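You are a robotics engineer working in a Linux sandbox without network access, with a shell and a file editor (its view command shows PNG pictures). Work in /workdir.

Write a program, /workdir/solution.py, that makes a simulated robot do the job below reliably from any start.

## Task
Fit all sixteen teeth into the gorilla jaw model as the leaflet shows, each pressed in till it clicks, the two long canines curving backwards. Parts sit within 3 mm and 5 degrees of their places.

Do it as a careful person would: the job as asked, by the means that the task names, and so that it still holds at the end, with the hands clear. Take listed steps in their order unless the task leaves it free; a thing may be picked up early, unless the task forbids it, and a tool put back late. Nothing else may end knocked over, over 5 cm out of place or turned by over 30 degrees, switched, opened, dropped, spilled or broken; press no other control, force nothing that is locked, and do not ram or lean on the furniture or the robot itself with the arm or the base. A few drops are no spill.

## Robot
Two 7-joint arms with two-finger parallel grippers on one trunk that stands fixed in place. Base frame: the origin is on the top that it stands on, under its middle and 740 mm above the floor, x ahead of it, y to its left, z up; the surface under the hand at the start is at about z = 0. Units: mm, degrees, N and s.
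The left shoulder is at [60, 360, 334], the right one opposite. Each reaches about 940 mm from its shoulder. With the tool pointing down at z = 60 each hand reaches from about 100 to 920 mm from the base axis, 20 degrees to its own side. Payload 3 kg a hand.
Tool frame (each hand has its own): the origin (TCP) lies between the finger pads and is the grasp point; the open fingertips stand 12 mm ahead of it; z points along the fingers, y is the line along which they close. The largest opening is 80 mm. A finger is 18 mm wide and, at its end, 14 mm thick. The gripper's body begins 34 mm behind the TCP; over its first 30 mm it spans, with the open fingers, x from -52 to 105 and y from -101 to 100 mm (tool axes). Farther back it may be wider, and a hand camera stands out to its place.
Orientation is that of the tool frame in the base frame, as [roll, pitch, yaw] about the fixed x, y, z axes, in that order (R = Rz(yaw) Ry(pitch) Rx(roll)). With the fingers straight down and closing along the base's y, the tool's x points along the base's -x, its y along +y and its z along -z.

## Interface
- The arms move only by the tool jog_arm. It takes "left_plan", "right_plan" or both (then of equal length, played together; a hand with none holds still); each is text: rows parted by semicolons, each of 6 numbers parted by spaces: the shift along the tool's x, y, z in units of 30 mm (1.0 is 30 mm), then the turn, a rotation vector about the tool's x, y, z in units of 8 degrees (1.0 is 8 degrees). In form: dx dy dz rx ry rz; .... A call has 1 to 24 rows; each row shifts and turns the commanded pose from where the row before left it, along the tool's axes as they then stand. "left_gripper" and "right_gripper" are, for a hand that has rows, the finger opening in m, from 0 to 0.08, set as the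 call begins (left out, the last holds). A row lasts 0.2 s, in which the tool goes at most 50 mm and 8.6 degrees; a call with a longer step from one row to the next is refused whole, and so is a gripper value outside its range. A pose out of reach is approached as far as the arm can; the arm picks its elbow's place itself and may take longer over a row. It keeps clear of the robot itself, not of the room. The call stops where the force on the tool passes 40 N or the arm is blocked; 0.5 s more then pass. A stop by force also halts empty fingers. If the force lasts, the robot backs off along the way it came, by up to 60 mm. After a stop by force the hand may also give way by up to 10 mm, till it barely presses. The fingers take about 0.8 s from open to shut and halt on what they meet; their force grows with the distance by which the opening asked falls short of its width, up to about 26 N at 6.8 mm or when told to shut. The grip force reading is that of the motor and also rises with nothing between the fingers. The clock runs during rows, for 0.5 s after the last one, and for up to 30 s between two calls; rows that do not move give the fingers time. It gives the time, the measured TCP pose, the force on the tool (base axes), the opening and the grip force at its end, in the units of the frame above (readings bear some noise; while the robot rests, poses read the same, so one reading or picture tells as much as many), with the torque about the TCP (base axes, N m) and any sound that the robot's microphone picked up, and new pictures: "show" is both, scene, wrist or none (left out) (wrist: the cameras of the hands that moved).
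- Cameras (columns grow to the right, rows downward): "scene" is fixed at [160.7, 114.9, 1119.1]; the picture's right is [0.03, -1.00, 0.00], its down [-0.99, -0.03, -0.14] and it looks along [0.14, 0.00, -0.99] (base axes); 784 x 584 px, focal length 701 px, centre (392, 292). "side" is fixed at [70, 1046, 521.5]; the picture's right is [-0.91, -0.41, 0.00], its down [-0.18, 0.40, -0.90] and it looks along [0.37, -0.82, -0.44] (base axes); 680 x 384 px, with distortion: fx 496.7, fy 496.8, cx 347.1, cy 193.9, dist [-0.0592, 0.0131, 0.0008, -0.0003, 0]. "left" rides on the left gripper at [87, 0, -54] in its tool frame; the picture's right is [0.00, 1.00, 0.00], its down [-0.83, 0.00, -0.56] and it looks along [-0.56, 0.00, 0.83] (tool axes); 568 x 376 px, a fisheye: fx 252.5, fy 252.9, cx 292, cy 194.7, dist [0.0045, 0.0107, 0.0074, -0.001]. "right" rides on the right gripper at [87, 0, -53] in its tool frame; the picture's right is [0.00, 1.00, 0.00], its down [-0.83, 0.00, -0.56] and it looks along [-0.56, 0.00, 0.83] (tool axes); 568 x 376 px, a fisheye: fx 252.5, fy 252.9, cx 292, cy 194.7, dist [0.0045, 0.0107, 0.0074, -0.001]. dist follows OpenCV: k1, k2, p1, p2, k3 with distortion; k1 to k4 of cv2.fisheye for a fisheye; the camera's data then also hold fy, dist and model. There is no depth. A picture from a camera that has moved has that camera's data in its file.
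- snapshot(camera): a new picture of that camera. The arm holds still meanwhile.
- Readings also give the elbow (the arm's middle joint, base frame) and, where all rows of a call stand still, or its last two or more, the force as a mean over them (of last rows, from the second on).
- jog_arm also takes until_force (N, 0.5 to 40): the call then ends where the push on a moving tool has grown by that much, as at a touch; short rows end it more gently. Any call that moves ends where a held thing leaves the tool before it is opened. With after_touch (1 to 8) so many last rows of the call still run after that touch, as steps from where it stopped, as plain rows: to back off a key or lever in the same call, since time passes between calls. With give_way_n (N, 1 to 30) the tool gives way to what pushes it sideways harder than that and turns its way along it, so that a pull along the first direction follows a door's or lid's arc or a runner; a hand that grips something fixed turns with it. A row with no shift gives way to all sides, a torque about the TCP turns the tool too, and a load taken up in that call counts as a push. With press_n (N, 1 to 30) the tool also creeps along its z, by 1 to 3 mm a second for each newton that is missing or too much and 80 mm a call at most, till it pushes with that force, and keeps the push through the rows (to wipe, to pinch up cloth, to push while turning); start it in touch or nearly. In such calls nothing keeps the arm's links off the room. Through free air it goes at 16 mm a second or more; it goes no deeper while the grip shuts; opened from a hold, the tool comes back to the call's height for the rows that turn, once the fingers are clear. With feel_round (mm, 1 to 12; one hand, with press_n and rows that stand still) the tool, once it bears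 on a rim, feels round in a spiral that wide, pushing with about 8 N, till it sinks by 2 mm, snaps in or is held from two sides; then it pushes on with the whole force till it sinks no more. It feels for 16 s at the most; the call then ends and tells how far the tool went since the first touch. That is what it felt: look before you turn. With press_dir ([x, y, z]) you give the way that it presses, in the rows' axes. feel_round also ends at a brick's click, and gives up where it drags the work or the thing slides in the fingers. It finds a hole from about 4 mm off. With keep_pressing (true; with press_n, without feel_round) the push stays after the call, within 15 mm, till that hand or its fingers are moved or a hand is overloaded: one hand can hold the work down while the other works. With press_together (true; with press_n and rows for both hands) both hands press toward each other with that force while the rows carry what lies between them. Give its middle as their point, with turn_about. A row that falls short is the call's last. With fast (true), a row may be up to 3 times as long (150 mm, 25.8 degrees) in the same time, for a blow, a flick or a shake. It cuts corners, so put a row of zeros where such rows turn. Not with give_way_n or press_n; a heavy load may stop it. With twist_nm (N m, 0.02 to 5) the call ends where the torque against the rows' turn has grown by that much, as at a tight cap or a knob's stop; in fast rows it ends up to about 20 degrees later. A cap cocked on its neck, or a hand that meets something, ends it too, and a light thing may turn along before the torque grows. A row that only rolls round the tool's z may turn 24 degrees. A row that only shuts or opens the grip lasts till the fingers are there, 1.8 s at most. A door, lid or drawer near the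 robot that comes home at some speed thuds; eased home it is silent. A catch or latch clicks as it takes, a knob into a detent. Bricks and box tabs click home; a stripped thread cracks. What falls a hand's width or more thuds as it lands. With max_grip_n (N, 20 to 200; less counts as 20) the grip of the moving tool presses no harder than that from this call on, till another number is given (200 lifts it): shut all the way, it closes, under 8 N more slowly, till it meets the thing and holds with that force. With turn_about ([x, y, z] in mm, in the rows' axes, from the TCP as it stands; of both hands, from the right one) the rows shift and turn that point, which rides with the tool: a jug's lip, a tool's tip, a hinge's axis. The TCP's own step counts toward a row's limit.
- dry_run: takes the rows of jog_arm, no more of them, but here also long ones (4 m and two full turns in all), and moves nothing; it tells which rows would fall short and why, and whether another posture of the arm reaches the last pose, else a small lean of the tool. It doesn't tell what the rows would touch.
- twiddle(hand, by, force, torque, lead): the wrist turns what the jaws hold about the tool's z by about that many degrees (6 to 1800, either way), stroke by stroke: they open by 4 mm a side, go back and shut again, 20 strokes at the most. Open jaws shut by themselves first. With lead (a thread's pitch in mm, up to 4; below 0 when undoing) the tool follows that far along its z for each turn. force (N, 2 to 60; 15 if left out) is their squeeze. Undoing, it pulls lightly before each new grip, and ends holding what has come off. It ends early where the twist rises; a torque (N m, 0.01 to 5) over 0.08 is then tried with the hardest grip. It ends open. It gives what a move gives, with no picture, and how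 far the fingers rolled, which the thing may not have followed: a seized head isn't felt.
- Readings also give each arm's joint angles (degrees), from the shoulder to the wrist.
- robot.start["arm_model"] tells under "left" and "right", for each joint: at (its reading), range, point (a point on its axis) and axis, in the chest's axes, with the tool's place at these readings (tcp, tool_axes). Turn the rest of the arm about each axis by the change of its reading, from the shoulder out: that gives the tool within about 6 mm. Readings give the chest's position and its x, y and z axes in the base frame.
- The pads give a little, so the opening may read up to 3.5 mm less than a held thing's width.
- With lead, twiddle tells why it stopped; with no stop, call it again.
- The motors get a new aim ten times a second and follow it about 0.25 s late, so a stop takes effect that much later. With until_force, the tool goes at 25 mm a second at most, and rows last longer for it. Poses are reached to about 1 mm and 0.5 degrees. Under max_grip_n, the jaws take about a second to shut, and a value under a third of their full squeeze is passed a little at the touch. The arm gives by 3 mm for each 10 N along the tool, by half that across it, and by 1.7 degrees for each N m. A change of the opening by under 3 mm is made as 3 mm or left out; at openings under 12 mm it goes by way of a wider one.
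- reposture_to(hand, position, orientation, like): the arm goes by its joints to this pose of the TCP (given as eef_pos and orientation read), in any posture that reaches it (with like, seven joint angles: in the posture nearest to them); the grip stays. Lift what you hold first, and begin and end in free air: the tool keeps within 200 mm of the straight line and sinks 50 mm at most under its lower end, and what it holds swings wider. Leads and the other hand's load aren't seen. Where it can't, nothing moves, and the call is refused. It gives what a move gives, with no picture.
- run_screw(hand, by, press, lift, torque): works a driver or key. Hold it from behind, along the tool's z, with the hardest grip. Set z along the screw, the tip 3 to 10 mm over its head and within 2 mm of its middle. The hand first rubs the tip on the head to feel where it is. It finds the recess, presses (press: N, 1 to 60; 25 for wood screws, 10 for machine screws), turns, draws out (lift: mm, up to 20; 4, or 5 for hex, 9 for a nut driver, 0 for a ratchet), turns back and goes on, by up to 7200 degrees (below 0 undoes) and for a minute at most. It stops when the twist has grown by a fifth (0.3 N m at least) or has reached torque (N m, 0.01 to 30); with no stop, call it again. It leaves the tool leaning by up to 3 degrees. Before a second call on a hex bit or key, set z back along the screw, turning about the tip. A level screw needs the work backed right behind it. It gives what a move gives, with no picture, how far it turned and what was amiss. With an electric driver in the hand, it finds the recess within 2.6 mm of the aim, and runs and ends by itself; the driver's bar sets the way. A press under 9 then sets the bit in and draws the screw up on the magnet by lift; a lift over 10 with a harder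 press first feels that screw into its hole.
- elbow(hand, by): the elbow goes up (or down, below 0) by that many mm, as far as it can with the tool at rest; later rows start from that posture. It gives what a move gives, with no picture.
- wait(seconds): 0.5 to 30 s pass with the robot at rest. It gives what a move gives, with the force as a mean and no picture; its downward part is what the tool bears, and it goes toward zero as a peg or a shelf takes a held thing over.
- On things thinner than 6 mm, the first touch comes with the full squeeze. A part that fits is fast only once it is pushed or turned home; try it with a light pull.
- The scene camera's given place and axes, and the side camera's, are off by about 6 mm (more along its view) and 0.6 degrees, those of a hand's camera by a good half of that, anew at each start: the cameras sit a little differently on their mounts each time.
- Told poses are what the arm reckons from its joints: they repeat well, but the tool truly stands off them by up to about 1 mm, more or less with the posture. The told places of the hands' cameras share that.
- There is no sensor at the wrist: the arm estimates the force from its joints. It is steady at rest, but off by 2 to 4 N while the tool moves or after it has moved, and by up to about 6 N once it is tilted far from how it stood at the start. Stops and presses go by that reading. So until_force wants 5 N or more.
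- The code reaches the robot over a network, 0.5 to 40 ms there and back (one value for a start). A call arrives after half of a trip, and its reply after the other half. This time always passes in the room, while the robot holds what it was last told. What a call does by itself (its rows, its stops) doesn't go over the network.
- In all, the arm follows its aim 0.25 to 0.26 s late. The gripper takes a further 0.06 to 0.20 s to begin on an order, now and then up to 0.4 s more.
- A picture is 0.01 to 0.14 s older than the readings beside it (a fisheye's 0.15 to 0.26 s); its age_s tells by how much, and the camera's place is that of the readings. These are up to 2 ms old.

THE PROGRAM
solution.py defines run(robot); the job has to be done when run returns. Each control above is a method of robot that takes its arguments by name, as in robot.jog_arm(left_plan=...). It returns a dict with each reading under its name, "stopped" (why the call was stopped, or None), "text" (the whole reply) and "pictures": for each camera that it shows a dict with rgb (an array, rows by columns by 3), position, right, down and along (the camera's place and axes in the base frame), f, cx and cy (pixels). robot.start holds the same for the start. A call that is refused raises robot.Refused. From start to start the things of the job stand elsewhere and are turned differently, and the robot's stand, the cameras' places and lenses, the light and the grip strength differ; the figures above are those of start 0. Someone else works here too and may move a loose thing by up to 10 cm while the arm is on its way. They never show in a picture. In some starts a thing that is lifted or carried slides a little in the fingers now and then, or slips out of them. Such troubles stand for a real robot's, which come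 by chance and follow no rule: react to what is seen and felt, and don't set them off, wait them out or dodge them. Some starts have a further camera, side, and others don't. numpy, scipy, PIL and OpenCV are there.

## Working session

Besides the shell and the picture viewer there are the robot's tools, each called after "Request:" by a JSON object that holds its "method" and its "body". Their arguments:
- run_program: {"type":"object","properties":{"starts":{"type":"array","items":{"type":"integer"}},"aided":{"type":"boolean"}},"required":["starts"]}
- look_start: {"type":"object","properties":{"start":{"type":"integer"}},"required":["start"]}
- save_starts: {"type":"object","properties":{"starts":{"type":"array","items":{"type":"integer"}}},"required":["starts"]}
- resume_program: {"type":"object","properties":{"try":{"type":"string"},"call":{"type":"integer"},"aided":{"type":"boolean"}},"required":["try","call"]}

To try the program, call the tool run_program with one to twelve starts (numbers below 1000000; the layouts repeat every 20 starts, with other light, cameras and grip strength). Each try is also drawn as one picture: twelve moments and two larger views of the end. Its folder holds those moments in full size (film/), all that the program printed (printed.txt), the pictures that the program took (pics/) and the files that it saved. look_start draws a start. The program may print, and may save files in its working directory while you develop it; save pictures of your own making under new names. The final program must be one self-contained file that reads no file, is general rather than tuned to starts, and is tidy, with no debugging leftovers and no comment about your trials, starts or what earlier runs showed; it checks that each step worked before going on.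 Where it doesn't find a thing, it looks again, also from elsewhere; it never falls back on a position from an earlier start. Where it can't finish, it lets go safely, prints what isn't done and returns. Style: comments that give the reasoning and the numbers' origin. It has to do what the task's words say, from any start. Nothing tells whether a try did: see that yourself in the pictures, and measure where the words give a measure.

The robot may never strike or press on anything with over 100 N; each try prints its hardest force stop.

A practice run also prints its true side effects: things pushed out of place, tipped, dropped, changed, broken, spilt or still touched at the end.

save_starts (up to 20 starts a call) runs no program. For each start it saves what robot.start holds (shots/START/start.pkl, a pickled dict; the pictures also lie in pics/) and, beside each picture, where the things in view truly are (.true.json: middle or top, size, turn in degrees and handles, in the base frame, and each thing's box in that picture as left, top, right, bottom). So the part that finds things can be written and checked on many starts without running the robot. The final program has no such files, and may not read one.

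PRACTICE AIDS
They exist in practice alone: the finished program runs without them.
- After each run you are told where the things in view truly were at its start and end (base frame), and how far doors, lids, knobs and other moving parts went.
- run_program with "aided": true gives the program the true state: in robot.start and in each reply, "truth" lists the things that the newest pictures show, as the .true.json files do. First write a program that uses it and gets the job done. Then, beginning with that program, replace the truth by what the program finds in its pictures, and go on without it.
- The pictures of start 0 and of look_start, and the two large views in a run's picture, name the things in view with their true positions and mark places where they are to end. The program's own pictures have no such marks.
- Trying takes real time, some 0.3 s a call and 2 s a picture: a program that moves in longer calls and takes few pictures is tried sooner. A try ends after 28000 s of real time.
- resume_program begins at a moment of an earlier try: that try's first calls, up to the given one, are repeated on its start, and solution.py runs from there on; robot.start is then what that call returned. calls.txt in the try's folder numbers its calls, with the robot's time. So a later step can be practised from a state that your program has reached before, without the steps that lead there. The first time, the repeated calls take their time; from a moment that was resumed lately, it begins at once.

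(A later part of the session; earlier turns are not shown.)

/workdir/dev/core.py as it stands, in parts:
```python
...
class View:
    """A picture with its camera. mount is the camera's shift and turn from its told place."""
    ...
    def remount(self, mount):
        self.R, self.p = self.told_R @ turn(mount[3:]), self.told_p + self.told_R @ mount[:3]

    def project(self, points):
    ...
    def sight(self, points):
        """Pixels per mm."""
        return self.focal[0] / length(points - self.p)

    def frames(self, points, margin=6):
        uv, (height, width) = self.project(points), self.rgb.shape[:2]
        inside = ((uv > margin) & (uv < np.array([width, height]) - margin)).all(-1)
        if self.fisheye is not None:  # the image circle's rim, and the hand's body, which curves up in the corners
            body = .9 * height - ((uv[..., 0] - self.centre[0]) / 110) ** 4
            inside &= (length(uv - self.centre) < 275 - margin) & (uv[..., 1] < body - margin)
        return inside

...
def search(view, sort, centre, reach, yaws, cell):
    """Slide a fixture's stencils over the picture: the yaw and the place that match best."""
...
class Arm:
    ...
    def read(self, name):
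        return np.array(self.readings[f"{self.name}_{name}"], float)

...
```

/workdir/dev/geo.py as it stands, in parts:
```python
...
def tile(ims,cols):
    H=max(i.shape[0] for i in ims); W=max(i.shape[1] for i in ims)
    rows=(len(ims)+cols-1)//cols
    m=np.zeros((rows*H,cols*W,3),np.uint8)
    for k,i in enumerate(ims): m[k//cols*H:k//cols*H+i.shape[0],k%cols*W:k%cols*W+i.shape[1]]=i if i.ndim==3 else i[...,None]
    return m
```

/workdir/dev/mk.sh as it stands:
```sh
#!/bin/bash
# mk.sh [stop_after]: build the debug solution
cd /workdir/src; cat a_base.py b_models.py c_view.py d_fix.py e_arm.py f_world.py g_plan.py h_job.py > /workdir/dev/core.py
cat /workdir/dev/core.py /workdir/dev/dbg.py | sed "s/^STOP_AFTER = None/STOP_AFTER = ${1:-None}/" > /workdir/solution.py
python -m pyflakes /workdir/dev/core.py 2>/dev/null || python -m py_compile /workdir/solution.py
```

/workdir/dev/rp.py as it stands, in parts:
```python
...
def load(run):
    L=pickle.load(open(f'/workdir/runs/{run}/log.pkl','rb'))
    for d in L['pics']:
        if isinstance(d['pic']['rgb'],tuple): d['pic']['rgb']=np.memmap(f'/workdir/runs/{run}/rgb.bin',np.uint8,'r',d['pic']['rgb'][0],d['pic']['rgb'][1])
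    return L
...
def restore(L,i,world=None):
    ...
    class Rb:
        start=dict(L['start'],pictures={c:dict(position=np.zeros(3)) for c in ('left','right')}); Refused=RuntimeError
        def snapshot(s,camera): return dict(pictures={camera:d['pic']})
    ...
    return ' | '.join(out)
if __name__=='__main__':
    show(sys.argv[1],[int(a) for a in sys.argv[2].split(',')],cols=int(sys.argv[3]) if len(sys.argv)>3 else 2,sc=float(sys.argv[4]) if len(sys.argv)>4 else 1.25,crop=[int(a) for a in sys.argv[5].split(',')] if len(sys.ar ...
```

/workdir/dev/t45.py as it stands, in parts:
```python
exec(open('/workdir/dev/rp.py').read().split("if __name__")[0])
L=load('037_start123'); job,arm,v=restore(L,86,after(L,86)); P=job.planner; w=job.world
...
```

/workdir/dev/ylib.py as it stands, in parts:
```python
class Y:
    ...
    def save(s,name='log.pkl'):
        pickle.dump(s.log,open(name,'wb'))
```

Request:
{"method": "run_program", "body": {"starts": [200,201,202,203,204,205,206]}}

```text
start 200: the program ran to its end; ended at 1800 s after 975 calls; force stops 0; side effects: none; picture: runs/039_start200/film.png
truly, at the start (base frame, mm): gorilla jaw model middle [263.0, 138.0, 47.0], turned 99.0 degrees; molar tooth middle [323.0, 343.0, 11.0], turned 59.0 degrees; incisor tooth middle [472.0, 367.0, 7.0], turned 156.0 degrees; canine tooth middle [468.0, 590.0, 11.0], turned 41.0 degrees; premolar tooth middle [476.0, 393.0, 10.0], turned 3.0 degrees; molar tooth middle [302.0, 430.0, 12.0], turned 6.0 degrees; incisor tooth middle [530.0, 376.0, 9.0], turned 90.0 degrees; molar tooth middle [339.0, 498.0, 12.0], turned -173.0 degrees; premolar tooth middle [511.0, 264.0, 10.0], turned 136.0 degrees; molar tooth middle [335.0, -188.0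, 11.0], turned -134.0 degrees; premolar tooth middle [277.0, -150.0, 10.0], turned 123.0 degrees; incisor tooth middle [319.0, -27.0, 7.0], turned 150.0 degrees; molar tooth middle [524.0, -125.0, 11.0], turned -16.0 degrees; premolar tooth middle [515.0, -202.0, 10.0], turned -57.0 degrees; canine tooth middle [455.0, 91.0, 11.0], turned 175.0 degrees; molar tooth middle [533.0, 44.0, 11.0], turned 162.0 degrees
truly, at the end (base frame, mm): gorilla jaw model middle [262.0, 138.0, 47.0], turned 99.0 degrees; molar tooth middle [264.0, 189.0, 52.0], turned 99.0 degrees; incisor tooth middle [361.0, 145.0, 55.0], turned -81.0 degrees; canine tooth middle [353.0, 103.0, 63.0], turned 97.0 degrees; premolar tooth middle [312.0, 197.0, 53.0], turned -83.0 degrees; molar tooth middle [279.0, 91.0, 52.0], turned 97.0 degrees; incisor tooth middle [362.0, 127.0, 55.0], turned -81.0 degrees; molar tooth middle [203.0, 180.0, 52.0], turned 99.0 degrees; premolar tooth middle [305.0, 95.0, 53.0], turned -82.0 degrees; molar tooth middle [249.0, 86.0, 52.0], turned 99.0 degrees; premolar tooth middle [328.0, 98.0, 53.0], turned -81.0 degrees; incisor tooth middle [359.0, 163.0, 55.0], turned 99.0 degrees; molar tooth middle [219.0, 81.0, 52.0], turned 99.0 degrees; premolar tooth middle [290.0, 193.0, 53.0], turned -83.0 degrees; canine tooth middle [338.0, 200.0, 63.0], turned 97.0 degrees; molar tooth middle [233.0, 184.0, 52.0], turned 99.0 degrees
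Beginning anew: from close by, there is no room to take the premolar.
Beginning anew: the tooth slipped out.
All sixteen teeth have clicked home.

start 201: the program ran to its end; ended at 1447 s after 817 calls; force stops 0; side effects: none; picture: runs/039_start201/film.png
truly, at the start (base frame, mm): gorilla jaw model middle [294.0, -56.0, 47.0], turned -103.0 degrees; molar tooth middle [308.0, 107.0, 12.0], turned -118.0 degrees; incisor tooth middle [471.0, -181.0, 9.0], turned 32.0 degrees; canine tooth middle [509.0, -9.0, 11.0], turned 118.0 degrees; premolar tooth middle [418.0, 337.0, 10.0], turned -105.0 degrees; molar tooth middle [484.0, 168.0, 12.0], turned -45.0 degrees; incisor tooth middle [325.0, 352.0, 9.0], turned -7.0 degrees; molar tooth middle [298.0, 314.0, 12.0], turned 100.0 degrees; premolar tooth middle [486.0, 39.0, 10.0], turned 160.0 degrees; molar tooth middle [442.0, -448.0, 11.0], turned 61.0 degrees; premolar tooth middle [479.0, -307.0, 10.0], turned -89.0 degrees; incisor tooth middle [533.0, -300.0, 7.0], turned 4.0 degrees; molar tooth middle [298.0, -257.0, 11.0], turned 64.0 degrees; premolar tooth middle [331.0, -378.0, 10.0], turned -80.0 degrees; canine tooth middle [558.0, -464.0, 11.0], turned -142.0 degrees; molar tooth middle [342.0, -451.0, 11.0], turned -161.0 degrees
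truly, at the end (base frame, mm): gorilla jaw model middle [294.0, -57.0, 47.0], turned -103.0 degrees; molar tooth middle [273.0, -103.0, 52.0], turned -103.0 degrees; incisor tooth middle [193.0, -60.0, 55.0], turned -103.0 degrees; canine tooth middle [223.0, 10.0, 63.0], turned -105.0 degrees; premolar tooth middle [248.0, -97.0, 53.0], turned -103.0 degrees; molar tooth middle [303.0, -110.0, 52.0], turned 77.0 degrees; incisor tooth middle [200.0, -25.0, 55.0], turned -104.0 degrees; molar tooth middle [356.0, -20.0, 52.0], turned 76.0 degrees; premolar tooth middle [270.0, 0.0, 53.0], turned 77.0 degrees; molar tooth middle [333.0, -117.0, 52.0], turned 77.0 degrees; premolar tooth middle [249.0, 5.0, 53.0], turned 77.0 degrees; incisor tooth middle [195.0, -43.0, 55.0], turned 77.0 degrees; molar tooth middle [296.0, -6.0, 52.0], turned -104.0 degrees; premolar tooth middle [226.0, -92.0, 53.0], turned -103.0 degrees; canine tooth middle [201.0, -85.0, 63.0], turned -101.0 degrees; molar tooth middle [326.0, -13.0, 52.0], turned -103.0 degrees
Beginning anew: from close by, there is no room to take the incisor.
All sixteen teeth have clicked home.

start 202: the program ran to its end; ended at 1656 s after 925 calls; force stops 0; side effects: none; picture: runs/039_start202/film.png
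truly, at the start (base frame, mm): gorilla jaw model middle [423.0, -10.0, 47.0], turned -90.0 degrees; molar tooth middle [474.0, 247.0, 11.0], turned 92.0 degrees; incisor tooth middle [321.0, 139.0, 9.0], turned -105.0 degrees; canine tooth middle [482.0, 437.0, 11.0], turned 171.0 degrees; premolar tooth middle [295.0, 266.0, 10.0], turned 76.0 degrees; molar tooth middle [494.0, 308.0, 12.0], turned -122.0 degrees; incisor tooth middle [467.0, 180.0, 7.0], turned 129.0 degrees; molar tooth middle [440.0, 136.0, 13.0], turned 109.0 degrees; premolar tooth middle [290.0, 127.0, 10.0], turned 64.0 degrees; molar tooth middle [291.0, -272.0, 11.0], turned -5.0 degrees; premolar tooth middle [310.0, -178.0, 10.0], turned -121.0 degrees; incisor tooth middle [329.0, -363.0, 7.0], turned 17.0 degrees; molar tooth middle [520.0, -305.0, 11.0], turned 98.0 degrees; premolar tooth middle [436.0, -405.0, 10.0], turned 162.0 degrees; canine tooth middle [532.0, -197.0, 11.0], turned -111.0 degrees; molar tooth middle [497.0, -269.0, 11.0], turned -101.0 degrees
truly, at the end (base frame, mm): gorilla jaw model middle [423.0, -10.0, 47.0], turned -90.0 degrees; molar tooth middle [444.0, 40.0, 52.0], turned 90.0 degrees; incisor tooth middle [326.0, 17.0, 55.0], turned -89.0 degrees; canine tooth middle [339.0, 39.0, 63.0], turned -90.0 degrees; premolar tooth middle [387.0, 40.0, 53.0], turned -90.0 degrees; molar tooth middle [414.0, 40.0, 52.0], turned 91.0 degrees; incisor tooth middle [324.0, -1.0, 55.0], turned 92.0 degrees; molar tooth middle [414.0, -60.0, 52.0], turned 90.0 degrees; premolar tooth middle [365.0, 40.0, 53.0], turned -91.0 degrees; molar tooth middle [444.0, -60.0, 52.0], turned 89.0 degrees; premolar tooth middle [387.0, -60.0, 53.0], turned -91.0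 degrees; incisor tooth middle [324.0, -19.0, 55.0], turned -90.0 degrees; molar tooth middle [475.0, 40.0, 52.0], turned -90.0 degrees; premolar tooth middle [365.0, -60.0, 53.0], turned -91.0 degrees; canine tooth middle [339.0, -59.0, 63.0], turned -90.0 degrees; molar tooth middle [475.0, -60.0, 52.0], turned -89.0 degrees
Beginning anew: the premolar isn't where it was.
Beginning anew: the premolar isn't where it was.
Beginning anew: the tooth slipped out.
All sixteen teeth have clicked home.

start 203: the program ran to its end; ended at 3211 s after 1720 calls; force stops 0; side effects: none; picture: runs/039_start203/film.png
truly, at the start (base frame, mm): gorilla jaw model middle [379.0, 145.0, 47.0], turned -82.0 degrees; molar tooth middle [310.0, 297.0, 11.0], turned -34.0 degrees; incisor tooth middle [457.0, 533.0, 7.0], turned -95.0 degrees; canine tooth middle [344.0, 437.0, 11.0], turned 120.0 degrees; premolar tooth middle [482.0, 348.0, 10.0], turned -171.0 degrees; molar tooth middle [518.0, 401.0, 12.0], turned 10.0 degrees; incisor tooth middle [323.0, 383.0, 7.0], turned -75.0 degrees; molar tooth middle [486.0, 428.0, 12.0], turned -88.0 degrees; premolar tooth middle [435.0, 520.0, 10.0], turned 30.0 degrees; molar tooth middle [381.0, -253.0, 11.0], turned -152.0 degrees; premolar tooth middle [528.0, 0.0, 10.0], turned 74.0 degrees; incisor tooth middle [478.0, -198.0, 7.0], turned 106.0 degrees; molar tooth middle [477.0, -32.0, 11.0], turned -171.0 degrees; premolar tooth middle [328.0, -275.0, 10.0], turned 96.0 degrees; canine tooth middle [304.0, -166.0, 11.0], turned -50.0 degrees; molar tooth middle [490.0, -96.0, 11.0], turned -82.0 degrees
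truly, at the end (base frame, mm): gorilla jaw model middle [380.0, 145.0, 47.0], turned -82.0 degrees; molar tooth middle [802.0, -81.0, 13.0], turned 20.0 degrees; incisor tooth middle [283.0, 122.0, 55.0], turned -81.0 degrees; canine tooth middle [332.0, 55.0, 44.0], turned -64.0 degrees; premolar tooth middle [337.0, 190.0, 53.0], turned 98.0 degrees; molar tooth middle [424.0, 202.0, 52.0], turned -83.0 degrees; incisor tooth middle [280.0, 158.0, 55.0], turned -81.0 degrees; molar tooth middle [393.0, 198.0, 52.0], turned -82.0 degrees; premolar tooth middle [315.0, 186.0, 53.0], turned -83.0 degrees; molar tooth middle [408.0, 99.0, 52.0], turned 99.0 degrees; premolar tooth middle [329.0, 87.0, 53.0], turned -84.0 degrees; incisor tooth middle [280.0, 140.0, 55.0], turned 98.0 degrees; molar tooth middle [438.0, 103.0, 52.0], turned 99.0 degrees; premolar tooth middle [351.0, 91.0, 53.0], turned -83.0 degrees; canine tooth middle [304.0, 85.0, 63.0], turned -83.0 degrees; molar tooth middle [378.0, 94.0, 52.0], turned -83.0 degrees
Beginning anew: the tooth slipped out.
Beginning anew: the tooth slipped out.
Beginning anew: the tooth slipped out.
Not every molar could be fitted; going on with the other teeth.
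Beginning anew: the premolar isn't where it was.
Beginning anew: the incisor isn't where it was.
Beginning anew: from close by, there is no room to take the incisor.
Beginning anew: the tooth slipped out.
Not every canine could be fitted; going on with the other teeth.
Not every molar could be fitted; going on with the other teeth.
Not every canine could be fitted; going on with the other teeth.
Not done: molar, canine.

start 204: the program ran to its end; ended at 1725 s after 957 calls; force stops 0; side effects: none; picture: runs/039_start204/film.png
truly, at the start (base frame, mm): gorilla jaw model middle [359.0, 65.0, 47.0], turned 100.0 degrees; molar tooth middle [519.0, 314.0, 11.0], turned -60.0 degrees; incisor tooth middle [360.0, 239.0, 7.0], turned 144.0 degrees; canine tooth middle [358.0, 500.0, 11.0], turned -115.0 degrees; premolar tooth middle [420.0, 216.0, 10.0], turned 171.0 degrees; molar tooth middle [302.0, 456.0, 11.0], turned -170.0 degrees; incisor tooth middle [457.0, 361.0, 9.0], turned 39.0 degrees; molar tooth middle [301.0, 324.0, 12.0], turned -48.0 degrees; premolar tooth middle [524.0, 252.0, 10.0], turned 83.0 degrees; molar tooth middle [492.0, -319.0, 11.0], turned -7.0 degrees; premolar tooth middle [326.0, -275.0, 10.0], turned -105.0 degrees; incisor tooth middle [460.0, -193.0, 7.0], turned 88.0 degrees; molar tooth middle [299.0, -97.0, 11.0], turned 84.0 degrees; premolar tooth middle [479.0, -112.0, 10.0], turned 27.0 degrees; canine tooth middle [235.0, -194.0, 11.0], turned 130.0 degrees; molar tooth middle [231.0, -136.0, 11.0], turned 114.0 degrees
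truly, at the end (base frame, mm): gorilla jaw model middle [359.0, 65.0, 47.0], turned 100.0 degrees; molar tooth middle [376.0, 17.0, 52.0], turned -80.0 degrees; incisor tooth middle [458.0, 73.0, 55.0], turned -79.0 degrees; canine tooth middle [433.0, 127.0, 63.0], turned 99.0 degrees; premolar tooth middle [402.0, 22.0, 53.0], turned -80.0 degrees; molar tooth middle [329.0, 111.0, 52.0], turned 98.0 degrees; incisor tooth middle [455.0, 90.0, 55.0], turned 99.0 degrees; molar tooth middle [359.0, 116.0, 52.0], turned -80.0 degrees; premolar tooth middle [408.0, 124.0, 53.0], turned -80.0 degrees; molar tooth middle [316.0, 7.0, 52.0], turned -80.0 degrees; premolar tooth middle [424.0, 26.0, 53.0], turned 99.0 degrees; incisor tooth middle [450.0, 108.0, 55.0], turned 100.0 degrees; molar tooth middle [346.0, 12.0, 52.0], turned -81.0 degrees; premolar tooth middle [386.0, 120.0, 53.0], turned 99.0 degrees; canine tooth middle [450.0, 31.0, 63.0], turned 99.0 degrees; molar tooth middle [299.0, 106.0, 52.0], turned 99.0 degrees
Beginning anew: the tooth slipped out.
Beginning anew: the canine slipped out.
All sixteen teeth have clicked home.

start 205: the program ran to its end; ended at 1492 s after 843 calls; force stops 0; side effects: none; picture: runs/039_start205/film.png
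truly, at the start (base frame, mm): gorilla jaw model middle [432.0, 121.0, 47.0], turned 94.0 degrees; molar tooth middle [374.0, 328.0, 28.0], turned -6.0 degrees; incisor tooth middle [330.0, 374.0, 7.0], turned 39.0 degrees; canine tooth middle [462.0, 269.0, 11.0], turned 127.0 degrees; premolar tooth middle [365.0, 265.0, 10.0], turned 127.0 degrees; molar tooth middle [519.0, 432.0, 12.0], turned -3.0 degrees; incisor tooth middle [329.0, 529.0, 9.0], turned -57.0 degrees; molar tooth middle [294.0, 323.0, 12.0], turned -163.0 degrees; premolar tooth middle [405.0, 518.0, 10.0], turned -146.0 degrees; molar tooth middle [338.0, -263.0, 11.0], turned 154.0 degrees; premolar tooth middle [337.0, -16.0, 10.0], turned -87.0 degrees; incisor tooth middle [284.0, -100.0, 7.0], turned 134.0 degrees; molar tooth middle [333.0, -206.0, 11.0], turned -93.0 degrees; premolar tooth middle [515.0, -245.0, 10.0], turned 155.0 degrees; canine tooth middle [434.0, -87.0, 39.0], turned 1.0 degrees; molar tooth middle [514.0, -150.0, 11.0], turned -106.0 degrees
truly, at the end (base frame, mm): gorilla jaw model middle [432.0, 121.0, 47.0], turned 94.0 degrees; molar tooth middle [384.0, 67.0, 52.0], turned 94.0 degrees; incisor tooth middle [530.0, 136.0, 55.0], turned -85.0 degrees; canine tooth middle [512.0, 175.0, 63.0], turned 94.0 degrees; premolar tooth middle [493.0, 75.0, 53.0], turned 95.0 degrees; molar tooth middle [414.0, 69.0, 52.0], turned -86.0 degrees; incisor tooth middle [527.0, 154.0, 55.0], turned 94.0 degrees; molar tooth middle [445.0, 71.0, 52.0], turned -86.0 degrees; premolar tooth middle [486.0, 174.0, 53.0], turned 96.0 degrees; molar tooth middle [377.0, 167.0, 52.0], turned 93.0 degrees; premolar tooth middle [464.0, 173.0, 53.0], turned 95.0 degrees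; incisor tooth middle [531.0, 119.0, 55.0], turned 93.0 degrees; molar tooth middle [407.0, 169.0, 52.0], turned 94.0 degrees; premolar tooth middle [471.0, 73.0, 53.0], turned 94.0 degrees; canine tooth middle [519.0, 78.0, 63.0], turned 93.0 degrees; molar tooth middle [438.0, 171.0, 52.0], turned 93.0 degrees
All sixteen teeth have clicked home.

start 206: the program ran to its end; ended at 1859 s after 1016 calls; force stops 1, the hardest at 40 N; side effects: none; picture: runs/039_start206/film.png
truly, at the start (base frame, mm): gorilla jaw model middle [423.0, 90.0, 47.0], turned -90.0 degrees; molar tooth middle [322.0, 315.0, 11.0], turned 43.0 degrees; incisor tooth middle [377.0, -47.0, 7.0], turned -26.0 degrees; canine tooth middle [267.0, 525.0, 11.0], turned 93.0 degrees; premolar tooth middle [388.0, 218.0, 10.0], turned -44.0 degrees; molar tooth middle [304.0, 404.0, 12.0], turned -139.0 degrees; incisor tooth middle [495.0, 299.0, 9.0], turned 34.0 degrees; molar tooth middle [418.0, 500.0, 12.0], turned 44.0 degrees; premolar tooth middle [290.0, 229.0, 10.0], turned 119.0 degrees; molar tooth middle [481.0, -198.0, 12.0], turned 155.0 degrees; premolar tooth middle [472.0, -285.0, 10.0], turned -121.0 degrees; incisor tooth middle [529.0, -51.0, 7.0], turned 1.0 degrees; molar tooth middle [535.0, -144.0, 11.0], turned 58.0 degrees; premolar tooth middle [527.0, -220.0, 10.0], turned -4.0 degrees; canine tooth middle [495.0, -27.0, 11.0], turned 59.0 degrees; molar tooth middle [322.0, -158.0, 11.0], turned 83.0 degrees
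truly, at the end (base frame, mm): gorilla jaw model middle [423.0, 90.0, 47.0], turned -90.0 degrees; molar tooth middle [475.0, 40.0, 52.0], turned 90.0 degrees; incisor tooth middle [326.0, 117.0, 55.0], turned -89.0 degrees; canine tooth middle [339.0, 41.0, 63.0], turned -91.0 degrees; premolar tooth middle [365.0, 140.0, 53.0], turned -91.0 degrees; molar tooth middle [444.0, 140.0, 52.0], turned 89.0 degrees; incisor tooth middle [324.0, 99.0, 55.0], turned 91.0 degrees; molar tooth middle [414.0, 40.0, 52.0], turned 90.0 degrees; premolar tooth middle [387.0, 140.0, 53.0], turned -90.0 degrees; molar tooth middle [475.0, 140.0, 52.0], turned 89.0 degrees; premolar tooth middle [365.0, 40.0, 53.0], turned -91.0 degrees; incisor tooth middle [324.0, 81.0, 55.0], turned 89.0 degrees; molar tooth middle [444.0, 40.0, 52.0], turned 90.0 degrees; premolar tooth middle [387.0, 40.0, 53.0], turned -91.0 degrees; canine tooth middle [339.0, 139.0, 63.0], turned -89.0 degrees; molar tooth middle [414.0, 140.0, 52.0], turned 90.0 degrees
Beginning anew: the canine didn't come along.
Beginning anew: the hand met something on its way down to the molar.
Beginning anew: the hand met something on its way down to the molar.
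Beginning anew: the tooth slipped out.
Beginning anew: the tooth slipped out.
Beginning anew: the tooth slipped out.
All sixteen teeth have clicked home.
```

View /workdir/runs/039_start203/film.png

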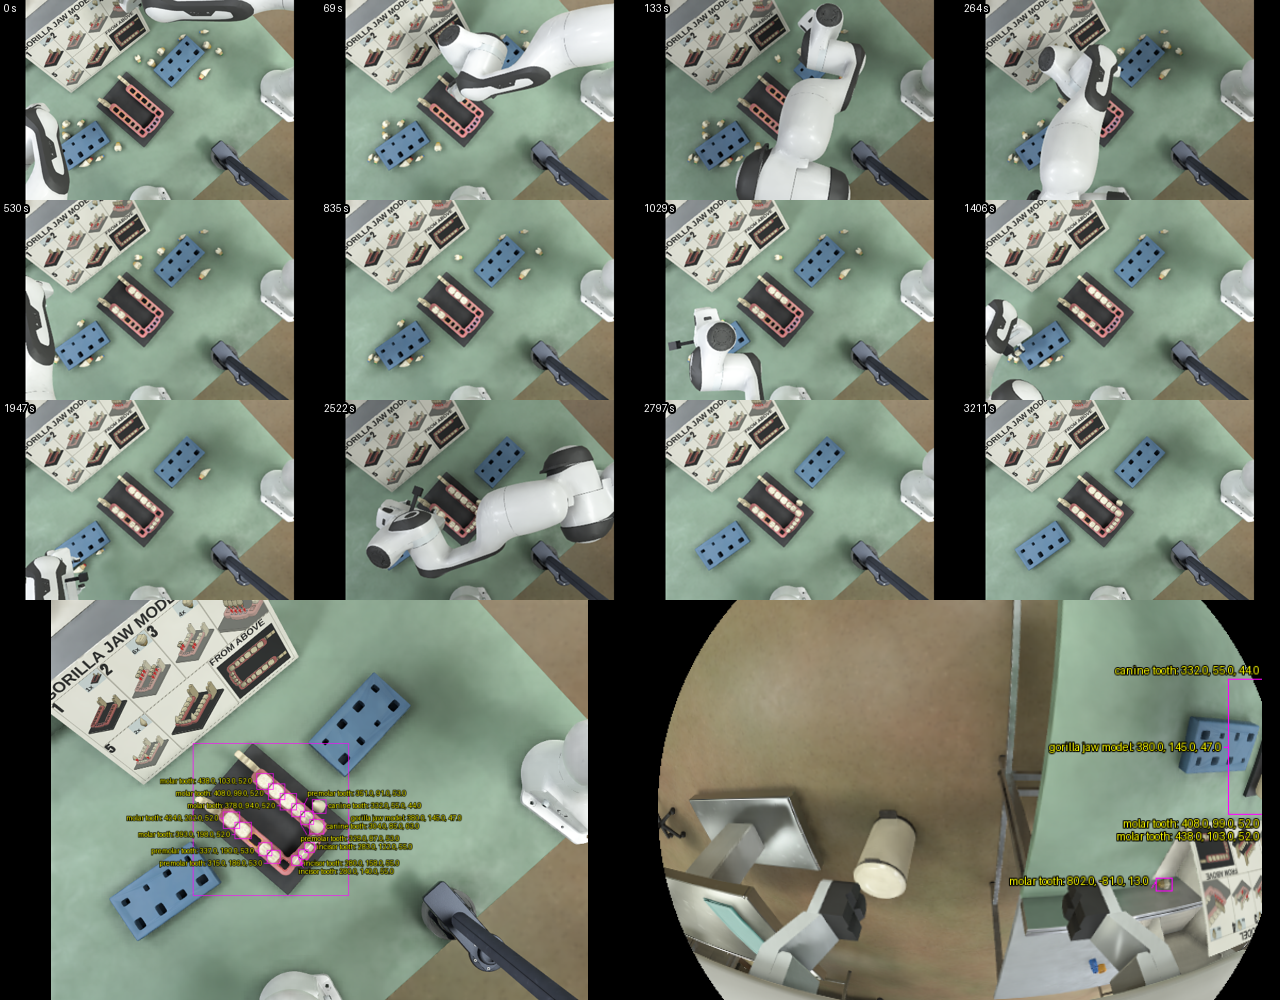

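```bash
cd /workdir && ls runs/039_start203 runs/039_start203/film; ls runs/039_start203/pics | wc -l; ls runs/039_start203/pics | grep png | tr '\n' ' ' | cut -c1-1500; grep -v "jog_arm$\|reposture_to$\|snapshot$" runs/039_start203/calls.txt | head -20
```

```text
runs/039_start203:
calls.txt
film
film.png
pics
printed.txt
solution.py

runs/039_start203/film:
00_0s.png
01_69s.png
02_133s.png
03_264s.png
04_530s.png
05_835s.png
06_1029s.png
07_1406s.png
08_1947s.png
09_2522s.png
10_2797s.png
11_3211s.png
590
000_left.png 000_right.png 000_scene.png 000_side.png 007_scene.png 012_left.png 015_left.png 019_left.png 023_left.png 026_left.png 030_left.png 033_left.png 037_left.png 044_right.png 048_right.png 051_right.png 055_right.png 058_right.png 062_right.png 066_right.png 069_right.png 076_left.png 080_left.png 091_left.png 100_left.png 1013_left.png 1031_right.png 1040_right.png 1048_right.png 1056_right.png 1071_right.png 1080_right.png 1085_left.png 1095_left.png 1099_left.png 109_left.png 1108_left.png 1114_right.png 1117_right.png 1124_left.png 1129_left.png 1141_left.png 1144_left.png 1158_left.png 1170_left.png 1180_right.png 1188_right.png 1201_right.png 1206_left.png 1220_left.png 1231_left.png 1242_right.png 1252_right.png 1255_right.png 1258_right.png 125_left.png 1261_right.png 1264_right.png 1267_right.png 1270_right.png 1274_right.png 1277_right.png 1280_right.png 1283_right.png 1288_left.png 1292_left.png 1296_left.png 1301_right.png 1307_left.png 1312_right.png 1316_right.png 1320_left.png 1323_left.png 1328_right.png 1334_left.png 1339_right.png 1342_right.png 1346_right.png 1353_left.png 135_left.png 1362_left.png 1372_right.png 1380_right.png 1393_right.png 1397_right.png 1401_right.png 1404_right.png 1407_right.png 1410_right.png 1416_left.png 1419_left.png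 1422_left.png 1429_right.png 1433_right.png 1436_right.png 1441_left.png 1447_left.png 1453_left.png 1456_left.png 1460_left.png 1466_left.png 1470_left.png 1477_right.png 147_right.png 1480_right.png 1483
```

```bash
cd /workdir && cat > dev/t46.py <<'E'
import json,glob,sys
exec(open('/workdir/dev/rp.py').read().split("if __name__")[0])
from PIL import Image
run,x,y,z,lo,n=sys.argv[1],*map(float,sys.argv[2:5]),int(sys.argv[5]),int(sys.argv[6])
P=np.array([x,y,z]); out=[]
for f in glob.glob(f'runs/{run}/pics/*.png'):
    k=int(f.split('/')[-1].split('_')[0])
    if k<lo or 'scene' in f or 'side' in f: continue
    d=json.load(open(f[:-4]+'.json')); d['rgb']=np.array(Image.open(f).convert('RGB'))
    v=View.__new__(View); v.rgb=d['rgb'].astype(np.float32); v.told_p=np.array(d['position'],float); v.told_R=Rotation.from_matrix(np.c_[d['right'],d['down'],d['along']]).as_matrix()
    v.focal=np.array([d['f'],d.get('fy',d['f'])]); v.centre=np.array([d['cx'],d['cy']]); v.fisheye=np.r_[d['dist'][::-1],1]; v.remount(np.zeros(6))
    if v.frames(P,10): out.append((v.sight(P),k,v))
out.sort(key=lambda o:-o[0]); ims=[]
for s,k,v in out[:n]:
    u=v.project(P); r=max(70*s,55); M=np.array([[160/r,0,160-u[0]*160/r],[0,160/r,160-u[1]*160/r]])
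    im=np.clip(cv2.warpAffine(v.rgb,M,(320,320),flags=cv2.INTER_CUBIC),0,255); cv2.putText(im,f'{k} {s:.2f} {v.p.round()}',(3,14),0,.4,(255,255,0),1); ims.append(im)
geo.save(sys.argv[7],geo.tile(ims,4))
E
python dev/t46.py 039_start203 802 -81 13 330 8 v/a.png; python dev/t46.py 039_start203 332 55 44 1240 8 v/b.png; python - <<'E'
from PIL import Image
a,b=Image.open('/workdir/v/a.png'),Image.open('/workdir/v/b.png'); o=Image.new('RGB',(max(a.width,b.width),a.height+b.height)); o.paste(a,(0,0)); o.paste(b,(0,a.height)); o.save('/workdir/v/o.png')
E
```

```text
(no output)
```

View /workdir/v/o.png

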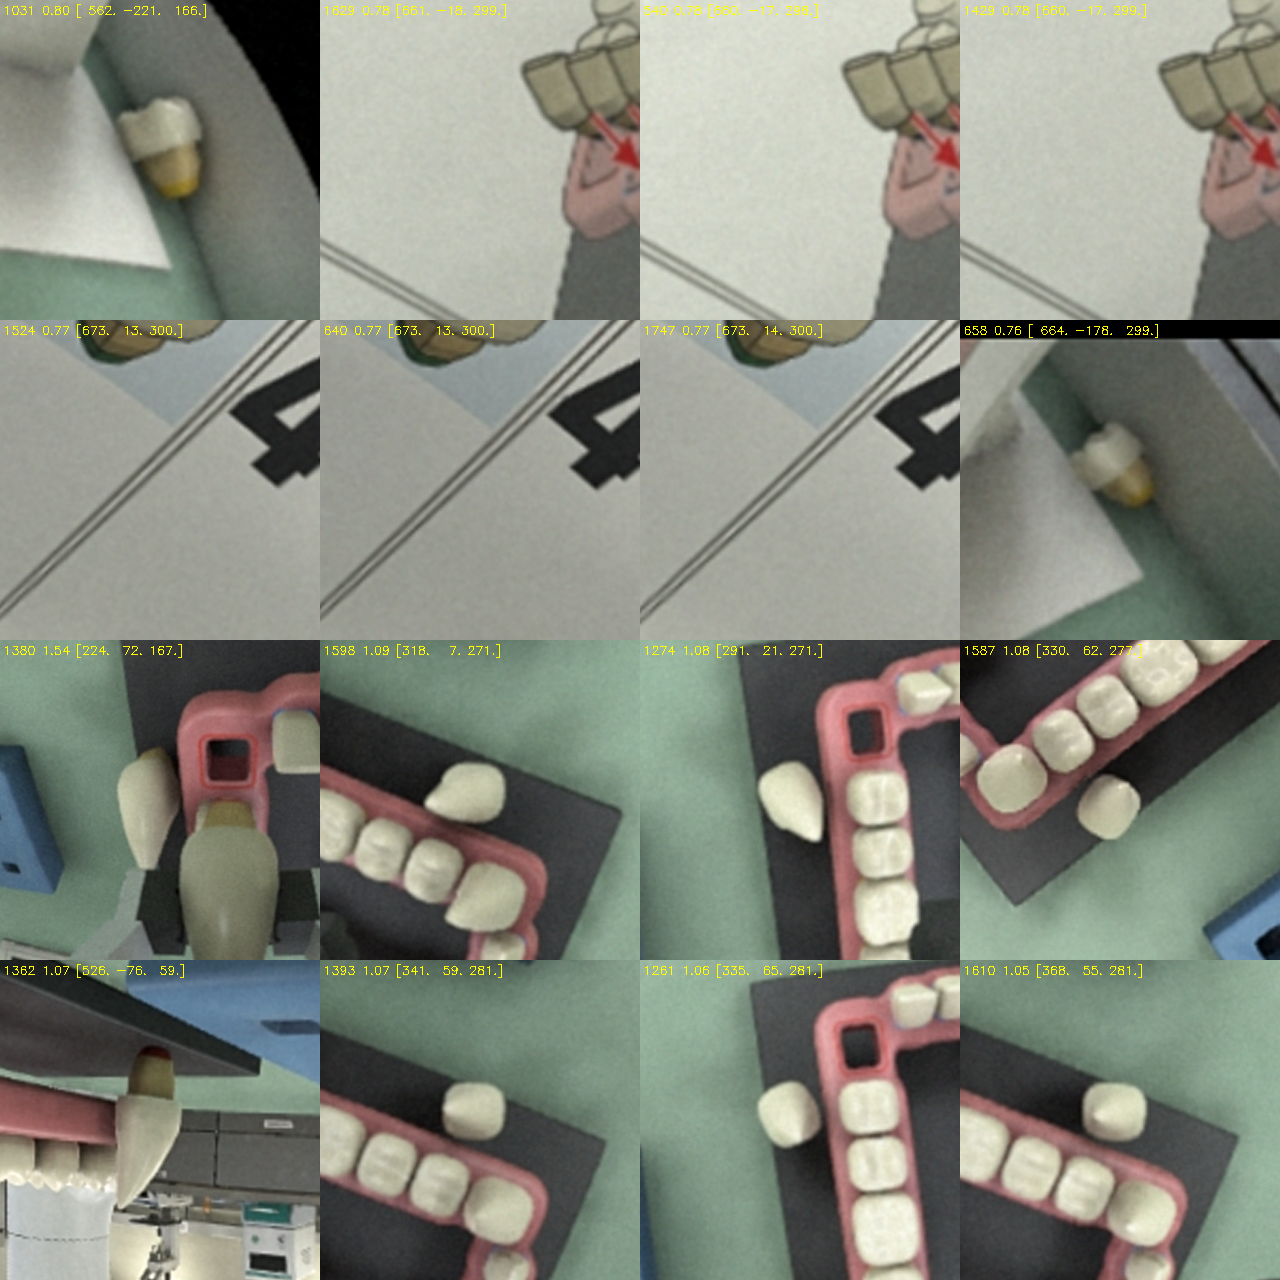

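```bash
cd /workdir && cp solution.py dev/final_039.py && bash dev/mk.sh
```

```text
(no output)
```

Request:
{"method": "run_program", "body": {"starts": [203]}}

```text
start 203: the program ran to its end; ended at 2224 s after 1144 calls; force stops 0; side effects: none; picture: runs/040_start203/film.png
truly, at the start (base frame, mm): gorilla jaw model middle [379.0, 145.0, 47.0], turned -82.0 degrees; molar tooth middle [310.0, 297.0, 11.0], turned -34.0 degrees; incisor tooth middle [457.0, 533.0, 7.0], turned -95.0 degrees; canine tooth middle [344.0, 437.0, 11.0], turned 120.0 degrees; premolar tooth middle [482.0, 348.0, 10.0], turned -171.0 degrees; molar tooth middle [518.0, 401.0, 12.0], turned 10.0 degrees; incisor tooth middle [323.0, 383.0, 7.0], turned -75.0 degrees; molar tooth middle [486.0, 428.0, 12.0], turned -88.0 degrees; premolar tooth middle [435.0, 520.0, 10.0], turned 30.0 degrees; molar tooth middle [381.0, -253.0, 11.0], turned -152.0 degrees; premolar tooth middle [528.0, 0.0, 10.0], turned 74.0 degrees; incisor tooth middle [478.0, -198.0, 7.0], turned 106.0 degrees; molar tooth middle [477.0, -32.0, 11.0], turned -171.0 degrees; premolar tooth middle [328.0, -275.0, 10.0], turned 96.0 degrees; canine tooth middle [304.0, -166.0, 11.0], turned -50.0 degrees; molar tooth middle [490.0, -96.0, 11.0], turned -82.0 degrees
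truly, at the end (base frame, mm): gorilla jaw model middle [380.0, 146.0, 47.0], turned -82.0 degrees; molar tooth middle [408.0, 99.0, 52.0], turned -82.0 degrees; incisor tooth middle [283.0, 123.0, 55.0], turned 97.0 degrees; canine tooth middle [290.0, 182.0, 63.0], turned -82.0 degrees; premolar tooth middle [329.0, 88.0, 53.0], turned -85.0 degrees; molar tooth middle [424.0, 202.0, 52.0], turned -81.0 degrees; incisor tooth middle [280.0, 158.0, 55.0], turned -81.0 degrees; molar tooth middle [378.0, 95.0, 52.0], turned -83.0 degrees; premolar tooth middle [315.0, 187.0, 53.0], turned -82.0 degrees; molar tooth middle [394.0, 198.0, 52.0], turned -83.0 degrees; premolar tooth middle [337.0, 190.0, 53.0], turned -84.0 degrees; incisor tooth middle [288.0, 105.0, 55.0], turned 100.0 degrees; molar tooth middle [438.0, 103.0, 52.0], turned 99.0 degrees; premolar tooth middle [352.0, 91.0, 53.0], turned 99.0 degrees; canine tooth middle [304.0, 85.0, 63.0], turned -83.0 degrees; molar tooth middle [363.0, 194.0, 52.0], turned -82.0 degrees
Beginning anew: the tooth slipped out.
Beginning anew: from close by, there is no room to take the incisor.
Beginning anew: the incisor isn't where it was.
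Beginning anew: the hand met something on its way down to the incisor.
Beginning anew: the tooth slipped out.
Beginning anew: the tooth slipped out.
All sixteen teeth have clicked home.
calls 1144 pics 126 fitted 16 cpu 451 MB 347
```

```bash
cd /workdir && python - <<'E'
import json,glob,numpy as np
calls=[l.split() for l in open('runs/039_start203/calls.txt')]
print(calls[:3]); 
fs=sorted(glob.glob('runs/039_start203/pics/*.json'),key=lambda f:int(f.split('/')[-1].split('_')[0]))
d=json.load(open(fs[10])); print(d.keys())
prev=0
for f in fs:
    k=int(f.split('/')[-1].split('_')[0])
    if 70<k<470:
        d=json.load(open(f)); print(f.split('/')[-1][:-5],np.round(d['position']),np.round(d['along'],1),end=' | ')
        print()
print(''.join(c[3][0] if len(c)>3 else '?' for c in calls[60:470]))
E
```

```text
[['1', '1.6', 's', 'jog_arm'], ['2', '2.7', 's', 'jog_arm'], ['3', '4.4', 's', 'reposture_to']]
dict_keys(['position', 'right', 'down', 'along', 'f', 'cx', 'cy', 'fy', 'dist', 'model', 'age_s'])
076_left [480.  92. 311.] [ 0.3 -0.  -0.9] | 
080_left [446. -36. 161.] [-0. -0. -1.] | 
091_left [ 539. -131.   83.] [-0.9 -0.1 -0.4] | 
100_left [428. -56. 147.] [ 0.  -0.6 -0.8] | 
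109_left [352.  91. 163.] [ 0.6  0.1 -0.8] | 
125_left [512. 432. 161.] [-0.  0. -1.] | 
135_left [428. -43.  88.] [ 0.1 -0.9 -0.5] | 
147_right [ 444. -231.  147.] [-0.   0.6 -0.8] | 
157_right [339. 189. 162.] [ 0.6  0.1 -0.8] | 
178_left [347. 267. 152.] [-0.1  0.1 -1. ] | 
192_left [432.  26. 299.] [ 0.1 -0.  -1. ] | 
196_left [ 428. -180.  125.] [-0.3 -0.5 -0.8] | 
215_right [ 499. -221.  160.] [-0.  0. -1.] | 
225_right [ 539. -136.   84.] [-0.9 -0.1 -0.4] | 
236_left [427. -57. 147.] [ 0.  -0.6 -0.8] | 
245_left [322.  87. 163.] [ 0.6  0.1 -0.8] | 
259_left [398. 425. 124.] [ 0.6  0.  -0.8] | 
273_left [551. 432. 166.] [-0.1 -0.2 -1. ] | 
285_left [427. -42.  93.] [ 0.1 -0.9 -0.5] | 
296_right [ 443. -230.  147.] [-0.   0.6 -0.8] | 
304_right [308. 184. 162.] [ 0.6  0.1 -0.8] | 
325_left [461.  25. 163.] [ 0.1 -0.  -1. ] | 
335_left [482.  20. 299.] [ 0.1 -0.  -1. ] | 
342_right [404. -95. 118.] [ 0.6 -0.  -0.8] | 
360_left [ 626. -233.  160.] [ 0. -0. -1.] | 
368_left [478. -37.  83.] [-0.9 -0.1 -0.4] | 
379_right [ 382. -134.  147.] [-0.   0.6 -0.8] | 
387_right [294.  81. 163.] [ 0.6  0.1 -0.8] | 
403_right [571. -35. 124.] [-0.3  0.5 -0.8] | 
416_right [ 570. -241.  299.] [ 0.1 -0.  -1. ] | 
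419_right [488.  35. 313.] [ 0.1 -0.  -1. ] | 
424_right [ 646. -201.  299.] [ 0.1  0.  -1. ] | 
428_right [ 430. -200.  299.] [ 0.1 -0.  -1. ] | 
431_right [ 625. -401.  299.] [ 0.1  0.  -1. ] | 
434_right [ 429. -401.  299.] [ 0.1  0.  -1. ] | 
437_right [548.  -1. 282.] [ 0.3  0.  -0.9] | 
440_right [430.  -1. 299.] [ 0.1  0.  -1. ] | 
445_right [ 234. -200.  299.] [ 0.1  0.  -1. ] | 
449_right [ 625. -601.  298.] [ 0.1  0.  -1. ] | 
454_right [ 235. -400.  299.] [ 0.1 -0.  -1. ] | 
457_right [ 428. -600.  299.] [ 0.1 -0.  -1. ] | 
461_right [235.  -1. 299.] [ 0.1  0.  -1. ] | 
467_left [547. 201. 282.] [ 0.3 -0.  -0.9] | 
jsrjsjjjjjrrjsjjjjrjsjjjjjrjsjjjjjjjjjjrjsjjjjjrrjsjjjjrrrrjsjjjjjrrjsjjjjjjjjjjjjjrrrrjsjjjjjjrrjrjsrjsjjjjjrjjjjrrrrrjsjjjjjrrjsjjjjrrrrjsjjjjjrjsjjjjjjjjjjrjsjjjjjrjjjjrjsjjjjjrrrrjsjjjjrrrrjsjjjjjrjsjjjjjjjjjjjjjrrrrjsjjjjjjjrjsrrrrjsjjjjjrjjjjrrrrrjsjjjjjrjsjjjjrrrrjsjjjjjrjsjjjjjjjjjjjjrjsjjjjjrrrjrjsrjsrrrjsrrjsrjsrjsrjsrjsrrjsrrjsrrrjsrjsrrjsrrrrjsrjsrrrjsrrjsrrrrjsrjsrjsrrrjsrrjsrjsrrrrjsrjsrjsrjsr
```

```bash
cd /workdir && cat > dev/t47.py <<'E'
import re,glob,pickle,sys,numpy as np
np.set_printoptions(precision=0,suppress=True,linewidth=200)
rows=[]
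for f in sorted(glob.glob('runs/0[234]*/log.txt')):
    run=f[5:-8]
    if int(run[:3])<int(sys.argv[1]): continue
    try: L=pickle.load(open(f[:-3]+'pkl','rb'))
    except Exception: continue
    lines=open(f).read().split('\n'); calls=[l.split() for l in open(f'runs/{run}/calls.txt')]
    for i,l in enumerate(lines):
        m=re.match(r'\s+\[(\d+)\] (\w+) (\w+) p=\[([^\]]*)\].*heard=(\S+) stop=.*left the tool',l)
        if not m: continue
        n=int(m[1]); p=np.array(m[4].split(),float)
        j=max(k for k in range(i) if lines[k].startswith('== ')); move,kind=lines[j].split()[1:3]
        took=[re.search(r'mid=\[([^\]]*)\]',x)[1] for x in lines[j:i] if x.startswith('  took')]
        if not took: continue
        src=np.array(took[0].split(),float)
        k0=next((k for k,d in enumerate(L['pics']) if d['n']>n),None)
        if k0 is None: continue
        before=[t for t in L['pics'][k0]['world']['teeth'] if t[0]==kind]; new=None
        for k in range(k0+1,min(k0+30,len(L['pics']))):
            c=[t for t in L['pics'][k]['world']['teeth'] if t[0]==kind and t[4]>.3 and all(np.linalg.norm(t[2]-b[2])>25 for b in before)]
            if c: new=c[0]; break
        d=np.linalg.norm((new[2]-p)[:2]) if new else np.nan
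        since=''.join(c[3][0] for c in calls[max(d_['n'] for d_ in L['pics'] if d_['n']<n):n])
        rows.append((m[2][0],d,p[2],kind,run,move,since,src,p,new[2] if new else None,np.linalg.norm((p-src)[:2])))
for t in 'jr':
    d=np.array([r[1] for r in rows if r[0]==t]); print(t,len(d),'unfound',np.isnan(d).sum(),'pct 50/75/90/100',np.nanpercentile(d,[50,75,90,100]))
for k in ('molar','premolar','incisor','canine'):
    d=np.array([r[1] for r in rows if r[3]==k]); print(k,len(d),np.nanpercentile(d,[50,75,90,100]))
for r in sorted(rows,key=lambda r:-np.nan_to_num(r[1],nan=999))[:int(sys.argv[2])]: print('%s d=%.0f z=%.0f'%r[:3],*r[3:10],'carried %.0f'%r[10])
z=np.array([(r[2],r[1]) for r in rows]); 
for lo,hi in ((0,100),(100,160),(160,220),(220,600)): s=z[(z[:,0]>=lo)&(z[:,0]<hi),1]; print('z',lo,hi,len(s),np.nanpercentile(s,[50,90,100]) if len(s) else '')
E
python dev/t47.py 24 22
```

```text
j 23 unfound 1 pct 50/75/90/100 [ 51.  91. 142. 597.]
r 27 unfound 0 pct 50/75/90/100 [  84.  178.  303. 1037.]
molar 18 [  80.  137.  396. 1037.]
premolar 11 [114. 238. 303. 597.]
incisor 11 [ 61. 102. 216. 352.]
canine 10 [ 62.  87. 145. 261.]
r d=1037 z=191 molar 032_start39 stand_up jjjjjr [380. 480.  14.] [391. 498. 191.] [ 291. -534.   11.] carried 22
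j d=nan z=34 premolar 031_start33 shift jjjjjrjj [ 430. -250.   10.] [ 528. -451.   34.] None carried 224
r d=945 z=144 molar 027_start27 shift jjjjjr [ 260. -359.   14.] [ 259. -360.  144.] [406. 574.  12.] carried 1
j d=597 z=23 premolar 034_start73 shift jjjjjrjj [ 431. -250.   10.] [ 526. -358.   23.] [380. 220.  28.] carried 144
r d=352 z=145 incisor 040_start203 fit jjjjjr [425. -44.  34.] [374.  39. 145.] [ 532. -276.    9.] carried 97
r d=270 z=243 premolar 038_start114 stand_up jjjjjrrr [ 590. -421.   10.] [384.  72. 243.] [197. 268.   9.] carried 535
j d=261 z=140 canine 032_start39 stand_up jjjjjjjj [265. 237.  12.] [322. 233. 140.] [141. 421.  14.] carried 58
r d=252 z=145 premolar 036_start55 shift jjjjjr [535.  93.  10.] [587. 331. 145.] [718. 546.   9.] carried 243
r d=216 z=185 incisor 038_start125 stand_up jjjjjrrr [560. 449.   8.] [479. -53. 185.] [ 538. -261.    9.] carried 508
r d=195 z=144 premolar 031_start30 stand_up jjjjjr [478. 482.  10.] [465. 414. 144.] [581. 571.   9.] carried 69
r d=160 z=142 molar 030_start25 stand_up jjjjjr [ 620. -271.   14.] [ 606. -257.  142.] [588. -98.  12.] carried 20
r d=151 z=144 molar 038_start143 shift jjjjjr [ 386. -250.   13.] [ 571. -238.  144.] [ 619. -382.   11.] carried 185
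r d=146 z=145 premolar 031_start67 shift jjjjjrr [ 473. -268.   10.] [ 530. -414.  145.] [ 398. -349.    9.] carried 156
j d=143 z=144 molar 037_start107 shift jjjjjj [ 261. -359.   13.] [ 285. -359.  144.] [ 171. -273.   12.] carried 24
j d=132 z=136 canine 032_start66 stand_up jjjjj [225. -89.  12.] [228. -88. 136.] [ 169. -206.   13.] carried 3
j d=119 z=74 incisor 031_start30 shift jjjjjrj [559. 258.   8.] [561. 359.  74.] [447. 324.   9.] carried 102
r d=119 z=139 molar 038_start121 shift jjjjjrr [479. 165.  14.] [533. 250. 139.] [439. 323.  11.] carried 100
r d=103 z=177 molar 038_start114 stand_up jjjjjrr [560. 236.  14.] [492.  44. 177.] [485. 147.  11.] carried 204
j d=92 z=76 molar 030_start25 shift jjjjjrj [ 516. -144.   14.] [ 560. -150.   76.] [ 506. -224.   11.] carried 44
j d=89 z=125 canine 037_start112 shift jjjjj [435. 172.  12.] [438. 170. 125.] [511. 220.  13.] carried 4
r d=85 z=163 incisor 036_start83 stand_up jjjjjjr [ 433. -286.    8.] [ 510. -136.  163.] [529. -54.   9.] carried 168
r d=84 z=145 canine 031_start33 stand_up jjjjjr [471. 420.  12.] [474. 419. 145.] [398. 454.  13.] carried 3
z 0 100 11 [ 37. 167. 597.]
z 100 160 34 [ 77. 235. 945.]
z 160 220 4 [ 160.  791. 1037.]
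z 220 600 1 [270. 270. 270.]
```

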